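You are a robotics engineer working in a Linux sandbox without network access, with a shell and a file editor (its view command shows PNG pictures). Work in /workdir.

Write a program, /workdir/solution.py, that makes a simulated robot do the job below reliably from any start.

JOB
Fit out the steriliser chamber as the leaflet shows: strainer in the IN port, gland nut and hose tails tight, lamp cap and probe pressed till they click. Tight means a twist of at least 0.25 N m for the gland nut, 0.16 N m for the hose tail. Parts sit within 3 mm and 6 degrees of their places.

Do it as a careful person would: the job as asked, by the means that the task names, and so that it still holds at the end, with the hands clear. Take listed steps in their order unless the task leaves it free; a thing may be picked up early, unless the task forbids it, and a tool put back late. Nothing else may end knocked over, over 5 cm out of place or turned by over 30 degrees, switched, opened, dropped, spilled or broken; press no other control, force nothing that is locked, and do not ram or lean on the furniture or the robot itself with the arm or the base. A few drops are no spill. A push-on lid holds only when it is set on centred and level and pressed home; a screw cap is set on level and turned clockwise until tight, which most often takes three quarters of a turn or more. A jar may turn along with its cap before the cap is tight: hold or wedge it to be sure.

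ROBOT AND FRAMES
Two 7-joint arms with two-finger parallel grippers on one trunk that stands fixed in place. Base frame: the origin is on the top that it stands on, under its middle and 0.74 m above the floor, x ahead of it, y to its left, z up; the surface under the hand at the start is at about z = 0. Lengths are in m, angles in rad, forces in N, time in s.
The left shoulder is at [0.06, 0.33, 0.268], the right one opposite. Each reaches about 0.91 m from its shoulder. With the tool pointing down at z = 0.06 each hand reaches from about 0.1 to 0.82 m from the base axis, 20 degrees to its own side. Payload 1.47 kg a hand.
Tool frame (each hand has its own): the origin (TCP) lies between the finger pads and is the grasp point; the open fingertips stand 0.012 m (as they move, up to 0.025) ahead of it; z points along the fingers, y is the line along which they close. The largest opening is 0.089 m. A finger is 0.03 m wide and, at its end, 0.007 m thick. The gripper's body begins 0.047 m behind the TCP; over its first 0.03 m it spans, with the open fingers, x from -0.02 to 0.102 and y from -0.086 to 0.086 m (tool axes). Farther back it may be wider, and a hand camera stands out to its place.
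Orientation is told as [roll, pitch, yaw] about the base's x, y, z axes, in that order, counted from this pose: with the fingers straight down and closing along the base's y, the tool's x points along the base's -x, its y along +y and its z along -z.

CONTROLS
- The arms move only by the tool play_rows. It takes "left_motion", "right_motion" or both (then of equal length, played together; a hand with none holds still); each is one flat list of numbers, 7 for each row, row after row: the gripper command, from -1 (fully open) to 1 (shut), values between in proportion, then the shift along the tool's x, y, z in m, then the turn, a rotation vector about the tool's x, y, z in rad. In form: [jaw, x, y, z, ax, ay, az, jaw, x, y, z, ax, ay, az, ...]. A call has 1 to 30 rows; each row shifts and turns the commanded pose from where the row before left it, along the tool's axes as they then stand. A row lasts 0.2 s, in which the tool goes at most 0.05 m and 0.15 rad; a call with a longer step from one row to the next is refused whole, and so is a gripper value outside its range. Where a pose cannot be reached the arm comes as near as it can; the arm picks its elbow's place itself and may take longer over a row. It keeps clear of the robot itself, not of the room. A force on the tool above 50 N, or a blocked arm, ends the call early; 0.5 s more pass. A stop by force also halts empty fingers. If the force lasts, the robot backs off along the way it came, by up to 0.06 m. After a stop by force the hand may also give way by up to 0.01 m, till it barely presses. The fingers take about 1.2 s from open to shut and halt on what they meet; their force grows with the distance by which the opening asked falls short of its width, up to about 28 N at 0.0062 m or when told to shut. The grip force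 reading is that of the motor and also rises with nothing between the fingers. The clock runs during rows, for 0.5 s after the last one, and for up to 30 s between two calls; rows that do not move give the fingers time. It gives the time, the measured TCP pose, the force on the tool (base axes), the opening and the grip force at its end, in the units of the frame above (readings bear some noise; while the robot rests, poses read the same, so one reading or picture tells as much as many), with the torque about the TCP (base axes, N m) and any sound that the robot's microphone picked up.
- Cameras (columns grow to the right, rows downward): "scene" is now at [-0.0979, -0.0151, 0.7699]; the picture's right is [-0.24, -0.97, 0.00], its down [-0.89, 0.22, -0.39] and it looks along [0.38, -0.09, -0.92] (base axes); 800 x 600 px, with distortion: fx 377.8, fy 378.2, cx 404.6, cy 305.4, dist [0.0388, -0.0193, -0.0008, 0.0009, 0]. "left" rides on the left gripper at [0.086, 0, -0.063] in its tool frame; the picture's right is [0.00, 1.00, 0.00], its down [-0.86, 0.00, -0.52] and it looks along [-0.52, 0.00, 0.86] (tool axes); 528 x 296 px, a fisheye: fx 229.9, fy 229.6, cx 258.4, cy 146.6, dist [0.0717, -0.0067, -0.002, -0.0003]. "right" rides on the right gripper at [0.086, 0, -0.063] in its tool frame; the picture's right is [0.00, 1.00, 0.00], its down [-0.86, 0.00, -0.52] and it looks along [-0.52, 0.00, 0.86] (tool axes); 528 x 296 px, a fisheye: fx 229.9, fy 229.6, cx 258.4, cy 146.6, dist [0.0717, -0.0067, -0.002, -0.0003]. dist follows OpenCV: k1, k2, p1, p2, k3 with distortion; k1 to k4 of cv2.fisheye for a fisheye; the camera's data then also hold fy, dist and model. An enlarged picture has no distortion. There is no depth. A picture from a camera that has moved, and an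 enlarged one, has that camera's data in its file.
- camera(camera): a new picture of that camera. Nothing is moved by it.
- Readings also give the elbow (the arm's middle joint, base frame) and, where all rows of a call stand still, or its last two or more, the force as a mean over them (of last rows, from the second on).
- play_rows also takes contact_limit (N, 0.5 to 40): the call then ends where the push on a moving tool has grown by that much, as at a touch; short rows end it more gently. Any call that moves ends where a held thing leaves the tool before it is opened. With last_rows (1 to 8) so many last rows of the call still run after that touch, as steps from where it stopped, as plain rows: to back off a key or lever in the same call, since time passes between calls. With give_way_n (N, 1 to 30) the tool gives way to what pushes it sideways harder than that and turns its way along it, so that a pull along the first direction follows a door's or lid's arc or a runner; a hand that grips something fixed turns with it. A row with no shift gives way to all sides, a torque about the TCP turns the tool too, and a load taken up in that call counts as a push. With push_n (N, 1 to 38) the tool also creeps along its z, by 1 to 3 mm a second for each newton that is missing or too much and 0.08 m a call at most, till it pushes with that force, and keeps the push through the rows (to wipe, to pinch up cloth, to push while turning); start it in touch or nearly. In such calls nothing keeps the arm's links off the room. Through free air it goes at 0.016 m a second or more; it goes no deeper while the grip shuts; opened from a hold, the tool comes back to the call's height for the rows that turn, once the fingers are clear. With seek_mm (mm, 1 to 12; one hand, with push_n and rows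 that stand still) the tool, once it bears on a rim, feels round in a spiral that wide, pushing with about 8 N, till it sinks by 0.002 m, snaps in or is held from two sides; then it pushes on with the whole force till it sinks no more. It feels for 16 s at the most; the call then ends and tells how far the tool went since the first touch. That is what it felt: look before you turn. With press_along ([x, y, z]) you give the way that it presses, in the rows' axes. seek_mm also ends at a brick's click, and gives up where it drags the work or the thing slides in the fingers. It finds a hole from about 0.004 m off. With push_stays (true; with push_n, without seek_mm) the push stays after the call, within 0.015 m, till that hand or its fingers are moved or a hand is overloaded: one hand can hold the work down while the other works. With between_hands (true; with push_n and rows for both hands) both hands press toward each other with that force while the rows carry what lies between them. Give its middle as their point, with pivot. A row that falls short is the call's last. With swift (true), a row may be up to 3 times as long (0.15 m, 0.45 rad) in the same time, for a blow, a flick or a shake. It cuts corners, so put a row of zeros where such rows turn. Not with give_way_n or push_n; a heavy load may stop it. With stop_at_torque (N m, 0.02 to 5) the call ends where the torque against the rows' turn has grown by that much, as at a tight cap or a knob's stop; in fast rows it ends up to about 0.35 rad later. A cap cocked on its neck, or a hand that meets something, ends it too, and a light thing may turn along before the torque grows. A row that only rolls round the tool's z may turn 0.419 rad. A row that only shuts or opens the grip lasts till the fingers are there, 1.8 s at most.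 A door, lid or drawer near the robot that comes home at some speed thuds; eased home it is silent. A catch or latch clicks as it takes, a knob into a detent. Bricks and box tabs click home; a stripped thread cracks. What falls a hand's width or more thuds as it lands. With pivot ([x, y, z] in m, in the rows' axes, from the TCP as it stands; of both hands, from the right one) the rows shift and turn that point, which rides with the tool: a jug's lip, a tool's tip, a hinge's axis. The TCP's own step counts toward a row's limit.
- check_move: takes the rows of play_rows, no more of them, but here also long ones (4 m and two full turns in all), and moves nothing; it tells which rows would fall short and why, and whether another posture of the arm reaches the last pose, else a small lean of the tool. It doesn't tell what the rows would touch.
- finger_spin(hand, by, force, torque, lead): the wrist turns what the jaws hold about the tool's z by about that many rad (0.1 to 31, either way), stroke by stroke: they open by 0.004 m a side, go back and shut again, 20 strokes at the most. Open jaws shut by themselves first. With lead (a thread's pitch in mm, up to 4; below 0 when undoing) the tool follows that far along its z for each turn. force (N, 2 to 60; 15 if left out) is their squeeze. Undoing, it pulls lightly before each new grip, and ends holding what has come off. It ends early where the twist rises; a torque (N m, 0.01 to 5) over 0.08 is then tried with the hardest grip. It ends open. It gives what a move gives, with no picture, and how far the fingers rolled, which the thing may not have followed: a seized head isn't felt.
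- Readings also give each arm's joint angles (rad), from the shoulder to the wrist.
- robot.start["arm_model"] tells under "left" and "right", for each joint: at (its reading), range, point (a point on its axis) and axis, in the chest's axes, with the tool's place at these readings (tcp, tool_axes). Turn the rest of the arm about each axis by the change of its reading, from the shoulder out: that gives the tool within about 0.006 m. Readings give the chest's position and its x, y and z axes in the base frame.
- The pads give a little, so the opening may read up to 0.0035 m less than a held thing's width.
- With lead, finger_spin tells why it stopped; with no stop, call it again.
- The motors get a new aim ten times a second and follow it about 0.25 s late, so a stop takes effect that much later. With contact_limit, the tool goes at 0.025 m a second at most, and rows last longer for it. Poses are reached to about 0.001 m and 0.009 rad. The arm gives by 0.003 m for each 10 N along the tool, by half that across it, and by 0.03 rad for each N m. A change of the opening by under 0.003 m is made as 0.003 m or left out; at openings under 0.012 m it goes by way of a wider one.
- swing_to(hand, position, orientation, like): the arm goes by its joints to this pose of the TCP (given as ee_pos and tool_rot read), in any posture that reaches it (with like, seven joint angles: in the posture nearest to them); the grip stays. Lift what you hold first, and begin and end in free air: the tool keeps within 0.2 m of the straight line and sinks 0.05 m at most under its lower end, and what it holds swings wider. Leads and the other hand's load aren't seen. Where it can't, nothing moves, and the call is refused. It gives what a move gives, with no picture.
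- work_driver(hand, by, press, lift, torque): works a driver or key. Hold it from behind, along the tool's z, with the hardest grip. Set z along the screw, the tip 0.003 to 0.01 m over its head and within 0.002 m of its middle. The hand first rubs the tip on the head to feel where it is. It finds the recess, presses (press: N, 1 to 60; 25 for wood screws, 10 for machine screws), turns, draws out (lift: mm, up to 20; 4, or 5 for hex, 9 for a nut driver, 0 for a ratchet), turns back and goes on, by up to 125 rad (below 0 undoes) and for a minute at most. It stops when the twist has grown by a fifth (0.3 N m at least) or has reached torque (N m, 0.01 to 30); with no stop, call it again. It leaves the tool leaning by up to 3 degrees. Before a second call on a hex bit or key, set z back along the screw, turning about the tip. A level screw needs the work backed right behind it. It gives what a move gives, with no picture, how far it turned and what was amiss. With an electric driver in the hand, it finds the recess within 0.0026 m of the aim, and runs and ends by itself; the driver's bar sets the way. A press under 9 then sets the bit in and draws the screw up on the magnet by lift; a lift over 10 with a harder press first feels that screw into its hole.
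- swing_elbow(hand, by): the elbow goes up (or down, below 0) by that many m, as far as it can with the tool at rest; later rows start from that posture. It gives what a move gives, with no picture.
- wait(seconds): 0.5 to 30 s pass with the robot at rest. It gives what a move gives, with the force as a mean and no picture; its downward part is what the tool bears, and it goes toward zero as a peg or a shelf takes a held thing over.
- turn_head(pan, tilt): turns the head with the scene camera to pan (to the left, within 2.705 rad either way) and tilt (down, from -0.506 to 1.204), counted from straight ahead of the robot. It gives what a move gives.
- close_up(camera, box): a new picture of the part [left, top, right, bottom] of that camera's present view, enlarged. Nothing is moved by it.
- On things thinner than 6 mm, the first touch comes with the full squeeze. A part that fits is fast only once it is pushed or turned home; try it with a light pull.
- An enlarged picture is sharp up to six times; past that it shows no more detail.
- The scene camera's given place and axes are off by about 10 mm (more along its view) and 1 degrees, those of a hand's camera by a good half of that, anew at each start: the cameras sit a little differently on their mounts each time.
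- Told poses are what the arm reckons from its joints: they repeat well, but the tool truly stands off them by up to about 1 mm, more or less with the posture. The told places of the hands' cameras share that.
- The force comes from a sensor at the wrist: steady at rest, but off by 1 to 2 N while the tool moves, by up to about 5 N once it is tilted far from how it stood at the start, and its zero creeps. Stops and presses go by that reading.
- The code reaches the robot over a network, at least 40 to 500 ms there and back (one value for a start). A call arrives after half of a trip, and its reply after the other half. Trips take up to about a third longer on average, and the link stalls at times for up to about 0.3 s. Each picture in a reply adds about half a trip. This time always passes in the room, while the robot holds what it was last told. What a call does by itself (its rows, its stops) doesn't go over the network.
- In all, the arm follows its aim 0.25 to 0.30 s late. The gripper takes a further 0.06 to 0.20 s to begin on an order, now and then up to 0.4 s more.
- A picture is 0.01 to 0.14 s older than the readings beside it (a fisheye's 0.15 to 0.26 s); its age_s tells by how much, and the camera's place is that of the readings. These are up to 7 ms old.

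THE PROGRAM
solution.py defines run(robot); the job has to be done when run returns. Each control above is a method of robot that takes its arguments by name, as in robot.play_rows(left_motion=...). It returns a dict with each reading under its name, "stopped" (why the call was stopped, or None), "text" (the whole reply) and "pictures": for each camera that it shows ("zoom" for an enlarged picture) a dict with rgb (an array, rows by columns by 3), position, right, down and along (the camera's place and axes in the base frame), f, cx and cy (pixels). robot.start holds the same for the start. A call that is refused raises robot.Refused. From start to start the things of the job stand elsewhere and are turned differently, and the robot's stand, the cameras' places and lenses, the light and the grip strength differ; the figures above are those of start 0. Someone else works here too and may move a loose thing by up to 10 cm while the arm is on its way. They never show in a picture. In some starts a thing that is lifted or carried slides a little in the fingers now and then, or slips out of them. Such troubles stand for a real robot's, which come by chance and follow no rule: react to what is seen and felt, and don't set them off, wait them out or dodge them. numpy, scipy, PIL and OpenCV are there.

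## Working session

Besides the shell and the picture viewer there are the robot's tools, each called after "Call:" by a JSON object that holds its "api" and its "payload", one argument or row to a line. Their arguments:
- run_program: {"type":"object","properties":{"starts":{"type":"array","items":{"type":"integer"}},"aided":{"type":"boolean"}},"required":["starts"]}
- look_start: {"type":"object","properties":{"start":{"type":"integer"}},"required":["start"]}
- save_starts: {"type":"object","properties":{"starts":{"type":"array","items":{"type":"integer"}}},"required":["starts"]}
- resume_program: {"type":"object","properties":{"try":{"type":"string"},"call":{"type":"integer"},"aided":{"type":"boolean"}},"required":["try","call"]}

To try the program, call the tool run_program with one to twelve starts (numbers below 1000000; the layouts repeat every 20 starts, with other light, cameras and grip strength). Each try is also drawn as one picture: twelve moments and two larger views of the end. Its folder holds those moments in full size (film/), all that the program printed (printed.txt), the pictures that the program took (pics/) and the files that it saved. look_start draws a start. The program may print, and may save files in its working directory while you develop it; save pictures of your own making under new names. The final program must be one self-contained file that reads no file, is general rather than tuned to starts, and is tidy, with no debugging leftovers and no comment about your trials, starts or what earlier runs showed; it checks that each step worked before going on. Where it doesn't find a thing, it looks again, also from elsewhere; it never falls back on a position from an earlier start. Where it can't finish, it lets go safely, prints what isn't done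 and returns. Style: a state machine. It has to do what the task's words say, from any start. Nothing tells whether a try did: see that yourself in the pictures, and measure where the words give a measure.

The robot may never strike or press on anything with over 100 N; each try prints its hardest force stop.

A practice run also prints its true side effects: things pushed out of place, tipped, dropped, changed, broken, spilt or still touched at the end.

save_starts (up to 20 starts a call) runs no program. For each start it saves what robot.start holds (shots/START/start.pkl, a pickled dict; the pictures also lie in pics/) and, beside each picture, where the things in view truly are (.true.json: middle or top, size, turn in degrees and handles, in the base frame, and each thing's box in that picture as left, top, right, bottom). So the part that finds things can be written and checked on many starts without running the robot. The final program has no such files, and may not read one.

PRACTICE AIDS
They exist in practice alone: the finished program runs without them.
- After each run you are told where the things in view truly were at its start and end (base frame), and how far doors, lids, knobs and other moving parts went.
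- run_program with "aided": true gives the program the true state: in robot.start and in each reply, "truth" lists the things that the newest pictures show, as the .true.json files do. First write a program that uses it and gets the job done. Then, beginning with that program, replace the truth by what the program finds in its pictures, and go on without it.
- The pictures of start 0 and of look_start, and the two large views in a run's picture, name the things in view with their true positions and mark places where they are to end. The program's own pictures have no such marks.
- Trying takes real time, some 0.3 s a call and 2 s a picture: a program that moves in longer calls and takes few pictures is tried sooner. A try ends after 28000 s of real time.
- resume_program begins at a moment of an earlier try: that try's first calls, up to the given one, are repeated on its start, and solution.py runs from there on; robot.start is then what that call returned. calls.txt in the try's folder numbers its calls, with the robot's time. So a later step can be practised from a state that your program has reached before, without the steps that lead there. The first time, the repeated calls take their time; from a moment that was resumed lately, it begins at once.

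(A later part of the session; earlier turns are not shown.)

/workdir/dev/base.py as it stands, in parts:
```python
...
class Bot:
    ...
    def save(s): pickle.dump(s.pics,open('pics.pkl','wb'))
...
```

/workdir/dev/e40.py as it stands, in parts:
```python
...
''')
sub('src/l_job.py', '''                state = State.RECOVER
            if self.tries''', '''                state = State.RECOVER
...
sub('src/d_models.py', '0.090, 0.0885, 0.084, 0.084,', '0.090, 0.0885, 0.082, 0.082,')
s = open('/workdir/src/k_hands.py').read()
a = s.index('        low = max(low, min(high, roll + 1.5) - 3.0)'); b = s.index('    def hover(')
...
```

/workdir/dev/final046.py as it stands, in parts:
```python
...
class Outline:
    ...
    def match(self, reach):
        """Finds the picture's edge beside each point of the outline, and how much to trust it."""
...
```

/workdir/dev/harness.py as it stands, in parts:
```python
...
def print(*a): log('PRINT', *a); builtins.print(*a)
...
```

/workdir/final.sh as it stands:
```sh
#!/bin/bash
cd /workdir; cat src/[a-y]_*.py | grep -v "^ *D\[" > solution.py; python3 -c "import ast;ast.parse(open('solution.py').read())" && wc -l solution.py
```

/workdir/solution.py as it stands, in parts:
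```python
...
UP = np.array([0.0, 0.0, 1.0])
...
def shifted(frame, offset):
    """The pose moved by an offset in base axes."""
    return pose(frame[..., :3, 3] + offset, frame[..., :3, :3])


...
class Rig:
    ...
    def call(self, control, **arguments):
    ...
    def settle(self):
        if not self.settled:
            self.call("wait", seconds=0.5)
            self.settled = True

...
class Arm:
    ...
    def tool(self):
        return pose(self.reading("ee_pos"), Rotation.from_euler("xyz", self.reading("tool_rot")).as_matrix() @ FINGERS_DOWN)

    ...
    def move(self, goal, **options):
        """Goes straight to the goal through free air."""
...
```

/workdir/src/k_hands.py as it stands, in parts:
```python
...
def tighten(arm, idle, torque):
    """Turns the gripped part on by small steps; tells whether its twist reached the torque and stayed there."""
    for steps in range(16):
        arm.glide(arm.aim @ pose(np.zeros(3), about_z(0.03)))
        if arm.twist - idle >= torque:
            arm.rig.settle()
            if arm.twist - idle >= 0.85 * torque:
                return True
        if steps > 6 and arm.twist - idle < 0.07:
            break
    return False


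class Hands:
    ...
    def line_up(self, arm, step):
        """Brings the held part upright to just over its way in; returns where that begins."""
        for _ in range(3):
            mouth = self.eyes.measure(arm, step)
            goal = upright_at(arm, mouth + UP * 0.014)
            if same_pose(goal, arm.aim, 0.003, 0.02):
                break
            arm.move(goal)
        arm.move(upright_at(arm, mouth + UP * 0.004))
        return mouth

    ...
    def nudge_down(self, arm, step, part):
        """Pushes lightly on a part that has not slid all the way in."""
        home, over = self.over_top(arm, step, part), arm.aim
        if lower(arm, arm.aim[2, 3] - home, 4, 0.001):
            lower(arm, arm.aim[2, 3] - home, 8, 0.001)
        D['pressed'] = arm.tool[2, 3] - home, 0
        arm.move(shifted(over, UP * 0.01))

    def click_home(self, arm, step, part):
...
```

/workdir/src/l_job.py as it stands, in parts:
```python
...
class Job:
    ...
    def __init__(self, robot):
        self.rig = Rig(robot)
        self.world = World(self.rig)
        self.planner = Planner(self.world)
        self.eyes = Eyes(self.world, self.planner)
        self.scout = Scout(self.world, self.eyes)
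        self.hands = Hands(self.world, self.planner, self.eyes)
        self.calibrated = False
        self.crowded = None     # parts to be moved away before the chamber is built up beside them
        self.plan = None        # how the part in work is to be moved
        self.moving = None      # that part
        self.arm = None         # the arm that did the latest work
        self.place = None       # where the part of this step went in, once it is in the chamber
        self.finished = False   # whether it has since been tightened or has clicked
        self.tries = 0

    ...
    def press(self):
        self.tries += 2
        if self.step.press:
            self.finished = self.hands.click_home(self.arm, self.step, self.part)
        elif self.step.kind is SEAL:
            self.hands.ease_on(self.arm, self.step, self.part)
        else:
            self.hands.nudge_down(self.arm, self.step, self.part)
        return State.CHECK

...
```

View /tmp/lamp.png

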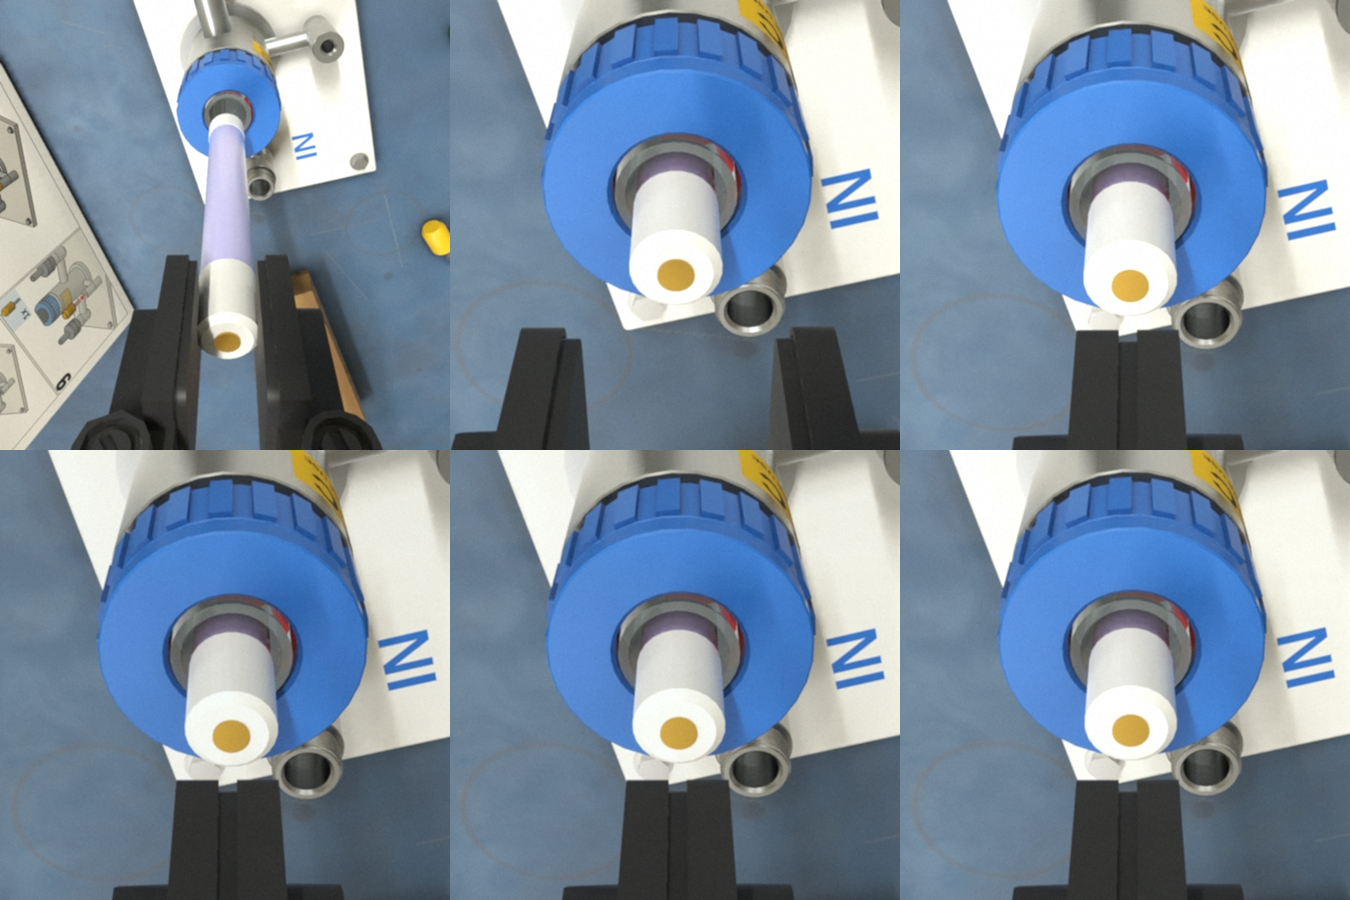

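```bash
cd /workdir; grep -h "INSPECT purple" runs/04[45]_*/log.txt | cut -c1-170; grep -h "PRESSED.*\(lamp in\|sleeve in\|strainer\)" runs/04[0-5]_*/log.txt runs/03*/log.txt 2>/dev/null | sort | uniq -c | head -20; echo; for s in 31 38 39; do grep -h "PRINT\|INSPECT gland\|SCREWED gland" runs/044_start$s/log.txt | cut -c1-160 | head -6; echo; done
```

```text
INSPECT purple lamp 0.53 0.14 (array([-0.3,  0.4,  1.6]), array([   0., -119.])) true None
INSPECT purple lamp 0.51 0.14 (array([-0.6,  0.2,  0.2]), array([   0., -116.])) true None
INSPECT purple lamp 0.54 0.17 (array([-1.1,  0.9,  0.9]), array([ 0., 56.])) true None
INSPECT purple lamp 0.63 0.15 (array([-1.5, -0.9,  0.3]), array([ 0., 68.])) true None
INSPECT purple lamp 0.66 0.18 (array([-0.8,  0.3, -0.5]), array([  0., -34.])) true None
INSPECT purple lamp 0.44 0.21 (array([-0.1, -1.4,  3.3]), array([ 0., 83.])) true None
INSPECT purple lamp 0.52 0.17 (array([-0.2, -0. ,  2.2]), array([ 0., 45.])) true None
INSPECT purple lamp 0.69 0.19 (array([1.2, 0.3, 0.2]), array([   0., -125.])) true None
INSPECT purple lamp 0.65 0.15 (array([-1.2,  1.1, -0.1]), array([  0., -98.])) true None
INSPECT purple lamp 0.57 0.23 (array([1. , 0.1, 0.9]), array([ 0., 83.])) true None
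INSPECT purple lamp 0.62 0.12 (array([-0.3, -0.5,  0.3]), array([  0., 168.])) true None
INSPECT purple lamp 0.66 0.11 (array([-0.9, -1. , -0.3]), array([  0., -44.])) true None
INSPECT purple lamp 0.59 0.11 (array([ 0.2, -1.4, -0.6]), array([ 0., 72.])) true None
INSPECT purple lamp 0.69 0.1 (array([-1.3, -1.6,  0.4]), array([  0., -15.])) true None
INSPECT purple lamp 0.67 0.09 (array([-0.3, -0.8, -0. ]), array([ 0., 35.])) true None
INSPECT purple lamp 0.57 0.12 (array([1.2, 0.7, 0.9]), array([  0., 127.])) true None
INSPECT purple lamp 0.45 0.13 (array([1.3, 0.8, 3.2]), array([   0., -147.])) true None
INSPECT purple lamp 0.57 0.09 (array([ 0.5, -1.6,  0.5]), array([  0., -57.])) true None
INSPECT purple lamp 0.64 0.19 (array([-1.6,  0.9, -0. ]), array([   0., -134.])) true None
INSPECT purple lamp 0.62 0.04 (array([ 0. ,  0.1, -0.9]), array([  0., 105.])) true None
INSPECT purple lamp 0.62 0.17 (array([0.3, 0.4, 1.8]), array([  0., -17.])) true None
INSPECT purple lamp 0.59 0.19 (array([-1.1,  1.5,  1.1]), array([   0., -156.])) true None
INSPECT purple lamp 0.61 0.14 (array([-0.2,  0. ,  0. ]), array([  0., -19.])) true None
INSPECT purple lamp 0.63 0.07 (array([ 0.3, -1.1,  0.6]), array([   0., -131.])) true None
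INSPECT purple lamp 0.63 0.18 (array([0.1, 0. , 0. ]), array([  0., -95.])) true None
      1 PRESSED None lamp in the sleeve -0.0 0
      1 PRESSED None lamp in the sleeve 0.1 0
      1 PRESSED None lamp in the sleeve 0.4 0
      1 PRESSED None lamp in the sleeve 0.6 0

PRINT TAKE: the sleeve seal is not in the hand
PRINT INSERT: the right arm's swing fell short: stopped (right hand): the held thing left the tool; the commanded pose is now the measured one
PRINT SCREW: row 1 steps farther than a row can; nothing moved
INSPECT gland nut 0.57 1.0 (array([ 0.6, -0.2, -0.1]), array([ 0., 24.])) true None
SCREWED gland nut tight [ 0.23  0.45 -1.35  1.5 ]
INSPECT gland nut 0.66 0.5 (array([-0. ,  0.2,  0.1]), array([  0., -70.])) true None

PRINT SCREW: row 1 steps farther than a row can; nothing moved
INSPECT gland nut 0.63 0.34 (array([0.1, 0.8, 1. ]), array([   0., -126.])) true None
SCREWED gland nut tight [ 0.12  0.4  -1.35  1.5 ]
INSPECT gland nut 0.56 0.76 (array([-0.1,  0.3, -0. ]), array([   0., -117.])) true None
PRINT TAKE: no free way for the left arm
PRINT FIND_PARTS: no free way for the left arm

PRINT TAKE: the fingers did not close on the gland nut
PRINT SCREW: row 1 steps farther than a row can; nothing moved
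INSPECT gland nut 0.59 0.98 (array([0.4, 0.1, 0.4]), array([  0., -42.])) true None
SCREWED gland nut tight [ 0.23  0.38 -1.35  1.5 ]
INSPECT gland nut 0.64 0.49 (array([0.1, 0.2, 0.5]), array([  0., -75.])) true None
PRINT The chamber is fitted out.
```

```bash
cd /workdir; for s in 45619 89030; do python3 - <<EOF
import re
L=[l.split() for l in open('runs/050_start$s/calls.txt') if l[0].isdigit()]
out=[];prev=0
for n,t,_,c in L:
    t=float(t); out.append((int(n),c[0]+c[-1],round(t-prev,1))); prev=t
runs=[i for i,o in enumerate(out) if o[1]=='cp' or o[1]=='ca']
gaps=[(b-a,a,b) for a,b in zip(runs,runs[1:])]
g,a,b=[x for x in gaps if x[0]>45][0]
print('$s',a,b,' '.join(('W' if o[1]=='wt' else 'C' if o[1]=='ce' else str(o[2])) for o in out[a:b+45]))
EOF
done
```

```text
45619 132 262 0.3 1.5 3.8 3.9 1.5 2.0 1.0 1.7 6.6 2.2 2.8 1.0 2.1 7.4 1.4 2.8 1.0 1.4 6.6 1.7 2.6 1.0 1.1 1.4 6.7 1.4 2.7 1.0 1.6 7.8 1.3 2.6 1.0 1.5 7.5 2.4 2.7 1.0 1.1 1.5 1.4 1.3 1.0 1.0 1.5 1.1 1.0 1.1 1.0 1.1 1.1 1.0 1.1 1.6 1.0 W 1.2 1.1 1.1 1.4 1.0 1.5 1.1 1.0 1.4 1.1 1.0 1.1 1.0 1.1 1.0 1.1 1.1 1.0 1.6 1.5 1.0 1.1 1.4 1.0 1.4 1.1 1.0 1.5 1.0 W 1.1 W 1.0 W 1.0 W 1.8 1.1 1.1 1.1 1.0 1.0 1.7 2.2 1.0 1.1 1.4 1.2 1.4 1.1 1.0 1.5 1.0 W 1.0 W 1.1 W 1.0 W 1.1 1.1 1.0 1.0 1.0 1.1 1.8 1.0 W 1.6 1.2 3.5 1.1 W 0.2 1.7 C 1.2 1.0 3.7 1.7 1.0 1.7 1.1 1.4 1.1 1.1 1.4 1.0 W 1.2 1.8 W 0.3 4.7 1.8 W 0.3 1.3 5.9 2.2 2.2 C 1.5 2.4 W 0.4 2.3 3.8 5.9 1.6 1.4 1.7 W 0.3 2.1 2.1 W 0.2
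89030 133 257 0.3 1.3 4.1 1.6 1.2 2.7 1.0 2.1 7.5 1.4 2.6 0.9 1.9 7.4 1.9 2.6 0.9 2.2 7.7 2.2 2.5 1.0 1.0 1.8 7.8 1.4 2.5 1.0 1.9 7.7 2.1 2.6 1.0 1.5 10.7 2.5 2.5 1.0 0.9 2.1 4.8 1.2 1.6 0.9 1.6 0.9 1.0 W 1.0 W 0.9 1.6 0.9 1.0 1.0 0.9 W 1.3 1.0 0.9 1.4 1.0 1.8 1.0 0.9 1.6 1.0 W 1.0 W 1.0 0.9 W 1.0 W 1.0 0.9 1.0 1.0 0.9 W 1.1 1.0 1.0 1.3 1.1 1.1 1.0 0.9 1.6 1.0 0.9 W 1.8 1.1 0.9 W 1.0 1.0 1.7 1.3 1.0 1.0 1.5 1.0 1.4 1.0 0.9 2.1 1.0 0.9 1.0 1.0 0.9 1.0 1.0 1.0 1.0 W 1.4 1.3 3.4 0.9 W 0.2 1.6 C 1.0 1.0 3.5 1.7 0.9 1.4 1.0 1.3 1.0 1.0 1.7 1.0 W 1.0 W 0.9 1.0 1.0 1.0 0.9 W 1.0 0.9 W 1.2 1.8 W 0.2 4.0 2.4 W 0.3 2.0 5.9 1.6 2.2 1.6 2.3 W 0.2 2.2 3.7
```

```bash
cd /workdir; python3 - <<'EOF'
import re,glob,collections,numpy as np
S=collections.defaultdict(list); N=collections.Counter()
for f in sorted(glob.glob('runs/04[45]_*/log.txt')):
    for l in open(f):
        m=re.match(r"INSPECT (\w+ \w+) ([\d.-]+) ([\d.-]+) (False|\(array\(\[(.*?)\]\), array\(\[(.*?)\]\)\))",l)
        if not m: continue
        if m[4]=='False': N[m[1]]+=1; print(f.split('/')[1], l[:70].strip()); continue
        z=float(m[5].split(',')[2]); lean=float(m[6].split(',')[0])
        S[m[1]].append((z,lean,float(m[2])+(0.25 if m[1] in('quartz sleeve','purple lamp') else min(0.6*float(m[3]),0.3))))
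for k,v in S.items():
    v=np.array(v); print(k,len(v),'unseen',N[k],'score min',np.sort(v[:,2])[:3].round(2)); print('   z',np.sort(v[:,0]).tolist()); 
    if 'seal' in k: print('   lean',[(a,b) for a,b,_ in v[np.argsort(v[:,0])].tolist()])
EOF
grep -h "EASED" runs/04[45]_*/log.txt | tr '\n' ' '
```

```text
044_start23 INSPECT temperature probe 0.0 0.0 False true None
045_start45 INSPECT temperature probe 0.0 0.0 False true None
045_start53 INSPECT temperature probe 0.0 0.0 False true None
045_start56 INSPECT temperature probe 0.48 0.0 False true None
quartz sleeve 23 unseen 0 score min [0.6  0.65 0.7 ]
   z [-2.1, -2.1, -1.3, -1.1, -0.6, -0.5, -0.5, -0.4, -0.2, -0.1, 0.3, 0.4, 0.4, 0.4, 0.4, 0.5, 0.5, 0.6, 0.8, 0.9, 1.0, 1.1, 1.1]
sleeve seal 46 unseen 0 score min [0.84 0.84 0.85]
   z [-1.2, -0.9, -0.8, -0.7, -0.7, -0.7, -0.6, -0.6, -0.6, -0.6, -0.1, -0.1, 0.0, 0.0, -0.0, 0.1, 0.1, 0.1, 0.1, 0.3, 0.4, 1.4, 1.6, 6.0, 6.3, 6.5, 6.6, 7.0, 7.1, 7.2, 7.2, 7.3, 7.7, 7.8, 8.0, 8.0, 8.1, 8.2, 8.3, 8.4, 8.4, 8.5, 8.5, 8.6, 8.6, 9.0]
   lean [(-1.2, 1.0), (-0.9, 0.0), (-0.8, 0.0), (-0.7, 2.0), (-0.7, 1.0), (-0.7, 2.0), (-0.6, 0.0), (-0.6, 1.0), (-0.6, 2.0), (-0.6, 0.0), (-0.1, 1.0), (-0.1, 2.0), (0.0, 2.0), (-0.0, 2.0), (-0.0, 0.0), (0.1, 2.0), (0.1, 2.0), (0.1, 1.0), (0.1, 1.0), (0.3, 0.0), (0.4, 2.0), (1.4, 2.0), (1.6, 2.0), (6.0, 13.0), (6.3, 25.0), (6.5, 27.0), (6.6, 26.0), (7.0, 22.0), (7.1, 23.0), (7.2, 23.0), (7.2, 23.0), (7.3, 24.0), (7.7, 27.0), (7.8, 25.0), (8.0, 32.0), (8.0, 33.0), (8.1, 33.0), (8.2, 32.0), (8.3, 22.0), (8.4, 32.0), (8.4, 23.0), (8.5, 32.0), (8.5, 28.0), (8.6, 26.0), (8.6, 32.0), (9.0, 25.0)]
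gland nut 26 unseen 0 score min [0.79 0.79 0.81]
   z [-0.4, -0.3, -0.3, -0.2, -0.1, -0.1, -0.1, 0.0, 0.0, 0.0, -0.0, 0.1, 0.1, 0.2, 0.2, 0.3, 0.4, 0.4, 0.4, 0.5, 0.6, 0.6, 0.7, 0.8, 1.0, 1.4]
purple lamp 25 unseen 0 score min [0.69 0.7  0.76]
   z [-0.9, -0.6, -0.5, -0.3, -0.1, -0.0, -0.0, -0.0, -0.0, 0.2, 0.2, 0.3, 0.3, 0.4, 0.5, 0.6, 0.9, 0.9, 0.9, 1.1, 1.6, 1.8, 2.2, 3.2, 3.3]
lamp cap 46 unseen 0 score min [0.78 0.83 0.87]
   z [-1.3, -1.1, -0.8, -0.5, -0.4, -0.3, -0.1, -0.1, -0.0, 0.1, 0.2, 0.3, 0.4, 0.6, 0.6, 0.7, 0.7, 0.8, 0.9, 0.9, 1.0, 1.0, 1.0, 1.1, 1.1, 1.1, 1.3, 1.3, 1.4, 1.5, 1.5, 1.5, 1.5, 1.5, 1.7, 1.7, 1.8, 1.8, 1.8, 1.9, 1.9, 1.9, 1.9, 2.1, 2.3, 4.0]
inlet strainer 23 unseen 0 score min [0.85 0.88 0.9 ]
   z [-2.1, -2.0, -2.0, -1.9, -1.9, -1.3, -1.2, -1.2, -1.1, -0.6, -0.5, -0.5, -0.1, 0.0, 0.2, 0.5, 0.5, 0.6, 0.6, 0.8, 0.8, 0.9, 2.2]
hose tail 47 unseen 0 score min [0.67 0.72 0.72]
   z [-2.2, -2.1, -2.1, -2.1, -2.0, -2.0, -2.0, -2.0, -1.9, -1.8, -1.8, -1.8, -1.7, -1.7, -1.6, -1.6, -1.6, -1.6, -1.6, -1.5, -1.5, -1.5, -1.5, -1.5, -1.5, -1.4, -1.4, -1.4, -1.3, -1.3, -1.3, -1.3, -1.1, -1.0, -1.0, -0.9, -0.8, -0.7, -0.7, -0.2, -0.2, -0.2, -0.1, 0.8, 0.9, 0.9, 1.0]
temperature probe 46 unseen 4 score min [0.62 0.7  0.71]
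   z [-2.0, -1.5, -1.1, -1.0, -0.9, -0.7, -0.6, -0.5, -0.5, -0.4, -0.3, -0.3, -0.3, -0.2, -0.2, -0.1, -0.1, 0.1, 0.2, 0.4, 0.5, 0.5, 0.5, 6.1, 6.2, 6.2, 6.3, 6.7, 6.9, 7.0, 9.6, 9.9, 10.5, 10.6, 11.1, 11.9, 12.3, 12.4, 13.4, 13.6, 13.9, 14.0, 14.3, 14.4, 14.6, 15.5]
EASED 118.4 EASED 118.2 EASED 117.9 EASED 122.4 EASED 118.5 EASED 118.0 EASED 117.7 EASED 113.2 EASED 118.0 EASED 118.2 EASED 118.0 EASED 118.5 EASED 118.8 EASED 118.4 EASED 118.1 EASED 125.9 EASED 118.4 EASED 118.5 EASED 118.3 EASED 118.5 EASED 117.4 EASED 118.0 EASED 118.2 
```

```bash
cd /workdir; cp solution.py dev/final050.py; python3 - <<'EOF'
def sub(path, old, new):
    s = open(path).read(); assert s.count(old) == 1, (path, old); open(path, 'w').write(s.replace(old, new))
sub('src/k_hands.py', '''    """Turns the gripped part on by small steps; tells whether its twist reached the torque and stayed there."""
''', '''    """Turns the gripped part on by small steps; tells whether its twist reached the torque and showed again at rest."""
''')
sub('src/k_hands.py', '''            arm.rig.settle()
            if arm.twist - idle >= 0.85 * torque:
                return True
''', '''            for _ in range(3):
                arm.rig.call("wait", seconds=0.5)
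                if arm.twist - idle >= 0.85 * torque:
                    return True
''')
sub('src/k_hands.py', '''        """Pushes lightly on a part that has not slid all the way in."""
''', '''        """Pushes lightly on a part that seems to stand too high; tells whether it is then felt at its depth."""
''')
sub('src/k_hands.py', '''        D['pressed'] = arm.tool[2, 3] - home, 0
        arm.move(shifted(over, UP * 0.01))
''', '''        done = arm.tool[2, 3] < home + 0.0015
        D['pressed'] = arm.tool[2, 3] - home, 0
        arm.move(shifted(over, UP * 0.01))
        return done
''')
sub('src/l_job.py', '''            self.hands.nudge_down(self.arm''', '''            self.finished = self.hands.nudge_down(self.arm''')
sub('src/l_job.py', '''# whether it has since been tightened or has clicked''', '''# whether it has since been tightened or pressed home''')
EOF
./final.sh; diff dev/final050.py solution.py; python3 -c "import solution; print('imports')"; grep -c "D\[" solution.py
```

```text
2486 solution.py
1996c1996
<     """Turns the gripped part on by small steps; tells whether its twist reached the torque and stayed there."""
---
>     """Turns the gripped part on by small steps; tells whether its twist reached the torque and showed again at rest."""
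2000,2002c2000,2003
<             arm.rig.settle()
<             if arm.twist - idle >= 0.85 * torque:
<                 return True
---
>             for _ in range(3):
>                 arm.rig.call("wait", seconds=0.5)
>                 if arm.twist - idle >= 0.85 * torque:
>                     return True
2216c2217
<         """Pushes lightly on a part that has not slid all the way in."""
---
>         """Pushes lightly on a part that seems to stand too high; tells whether it is then felt at its depth."""
2219a2221
>         done = arm.tool[2, 3] < home + 0.0015
2220a2223
>         return done
2300c2303
<         self.finished = False   # whether it has since been tightened or has clicked
---
>         self.finished = False   # whether it has since been tightened or pressed home
2428c2431
<             self.hands.nudge_down(self.arm, self.step, self.part)
---
>             self.finished = self.hands.nudge_down(self.arm, self.step, self.part)
imports
0
```

```bash
cd /workdir; ls runs/050_start67820/pics | grep -v json | tr '\n' ' ' | cut -c560-1200; python3 - <<'EOF'
from PIL import Image
import glob
fs=[f for f in sorted(glob.glob('runs/050_start67820/pics/*_zoom.png')) if 300<int(f.split('/')[-1][:3])<450][:12]
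print([f.split('/')[-1] for f in fs])
W=Image.new('RGB',(1200,900))
for i,f in enumerate(fs):
    im=Image.open(f).convert('RGB'); im.thumbnail((300,300)); W.paste(im,((i%4)*300,(i//4)*300))
W.save('/tmp/str.png')
EOF
```

```text
.png 269_zoom.png 275_zoom.png 285_zoom.png 292_zoom.png 308_zoom.png 314_zoom.png 324_zoom.png 340_zoom.png 347_zoom.png 356_zoom.png 361_zoom.png 383_zoom.png 391_zoom.png 461_zoom.png 469_zoom.png 483_zoom.png 503_zoom.png 512_zoom.png 578_zoom.png 583_zoom.png 600_zoom.png 608_zoom.png 615_zoom.png 629_zoom.png 
['308_zoom.png', '314_zoom.png', '324_zoom.png', '340_zoom.png', '347_zoom.png', '356_zoom.png', '361_zoom.png', '383_zoom.png', '391_zoom.png']
```

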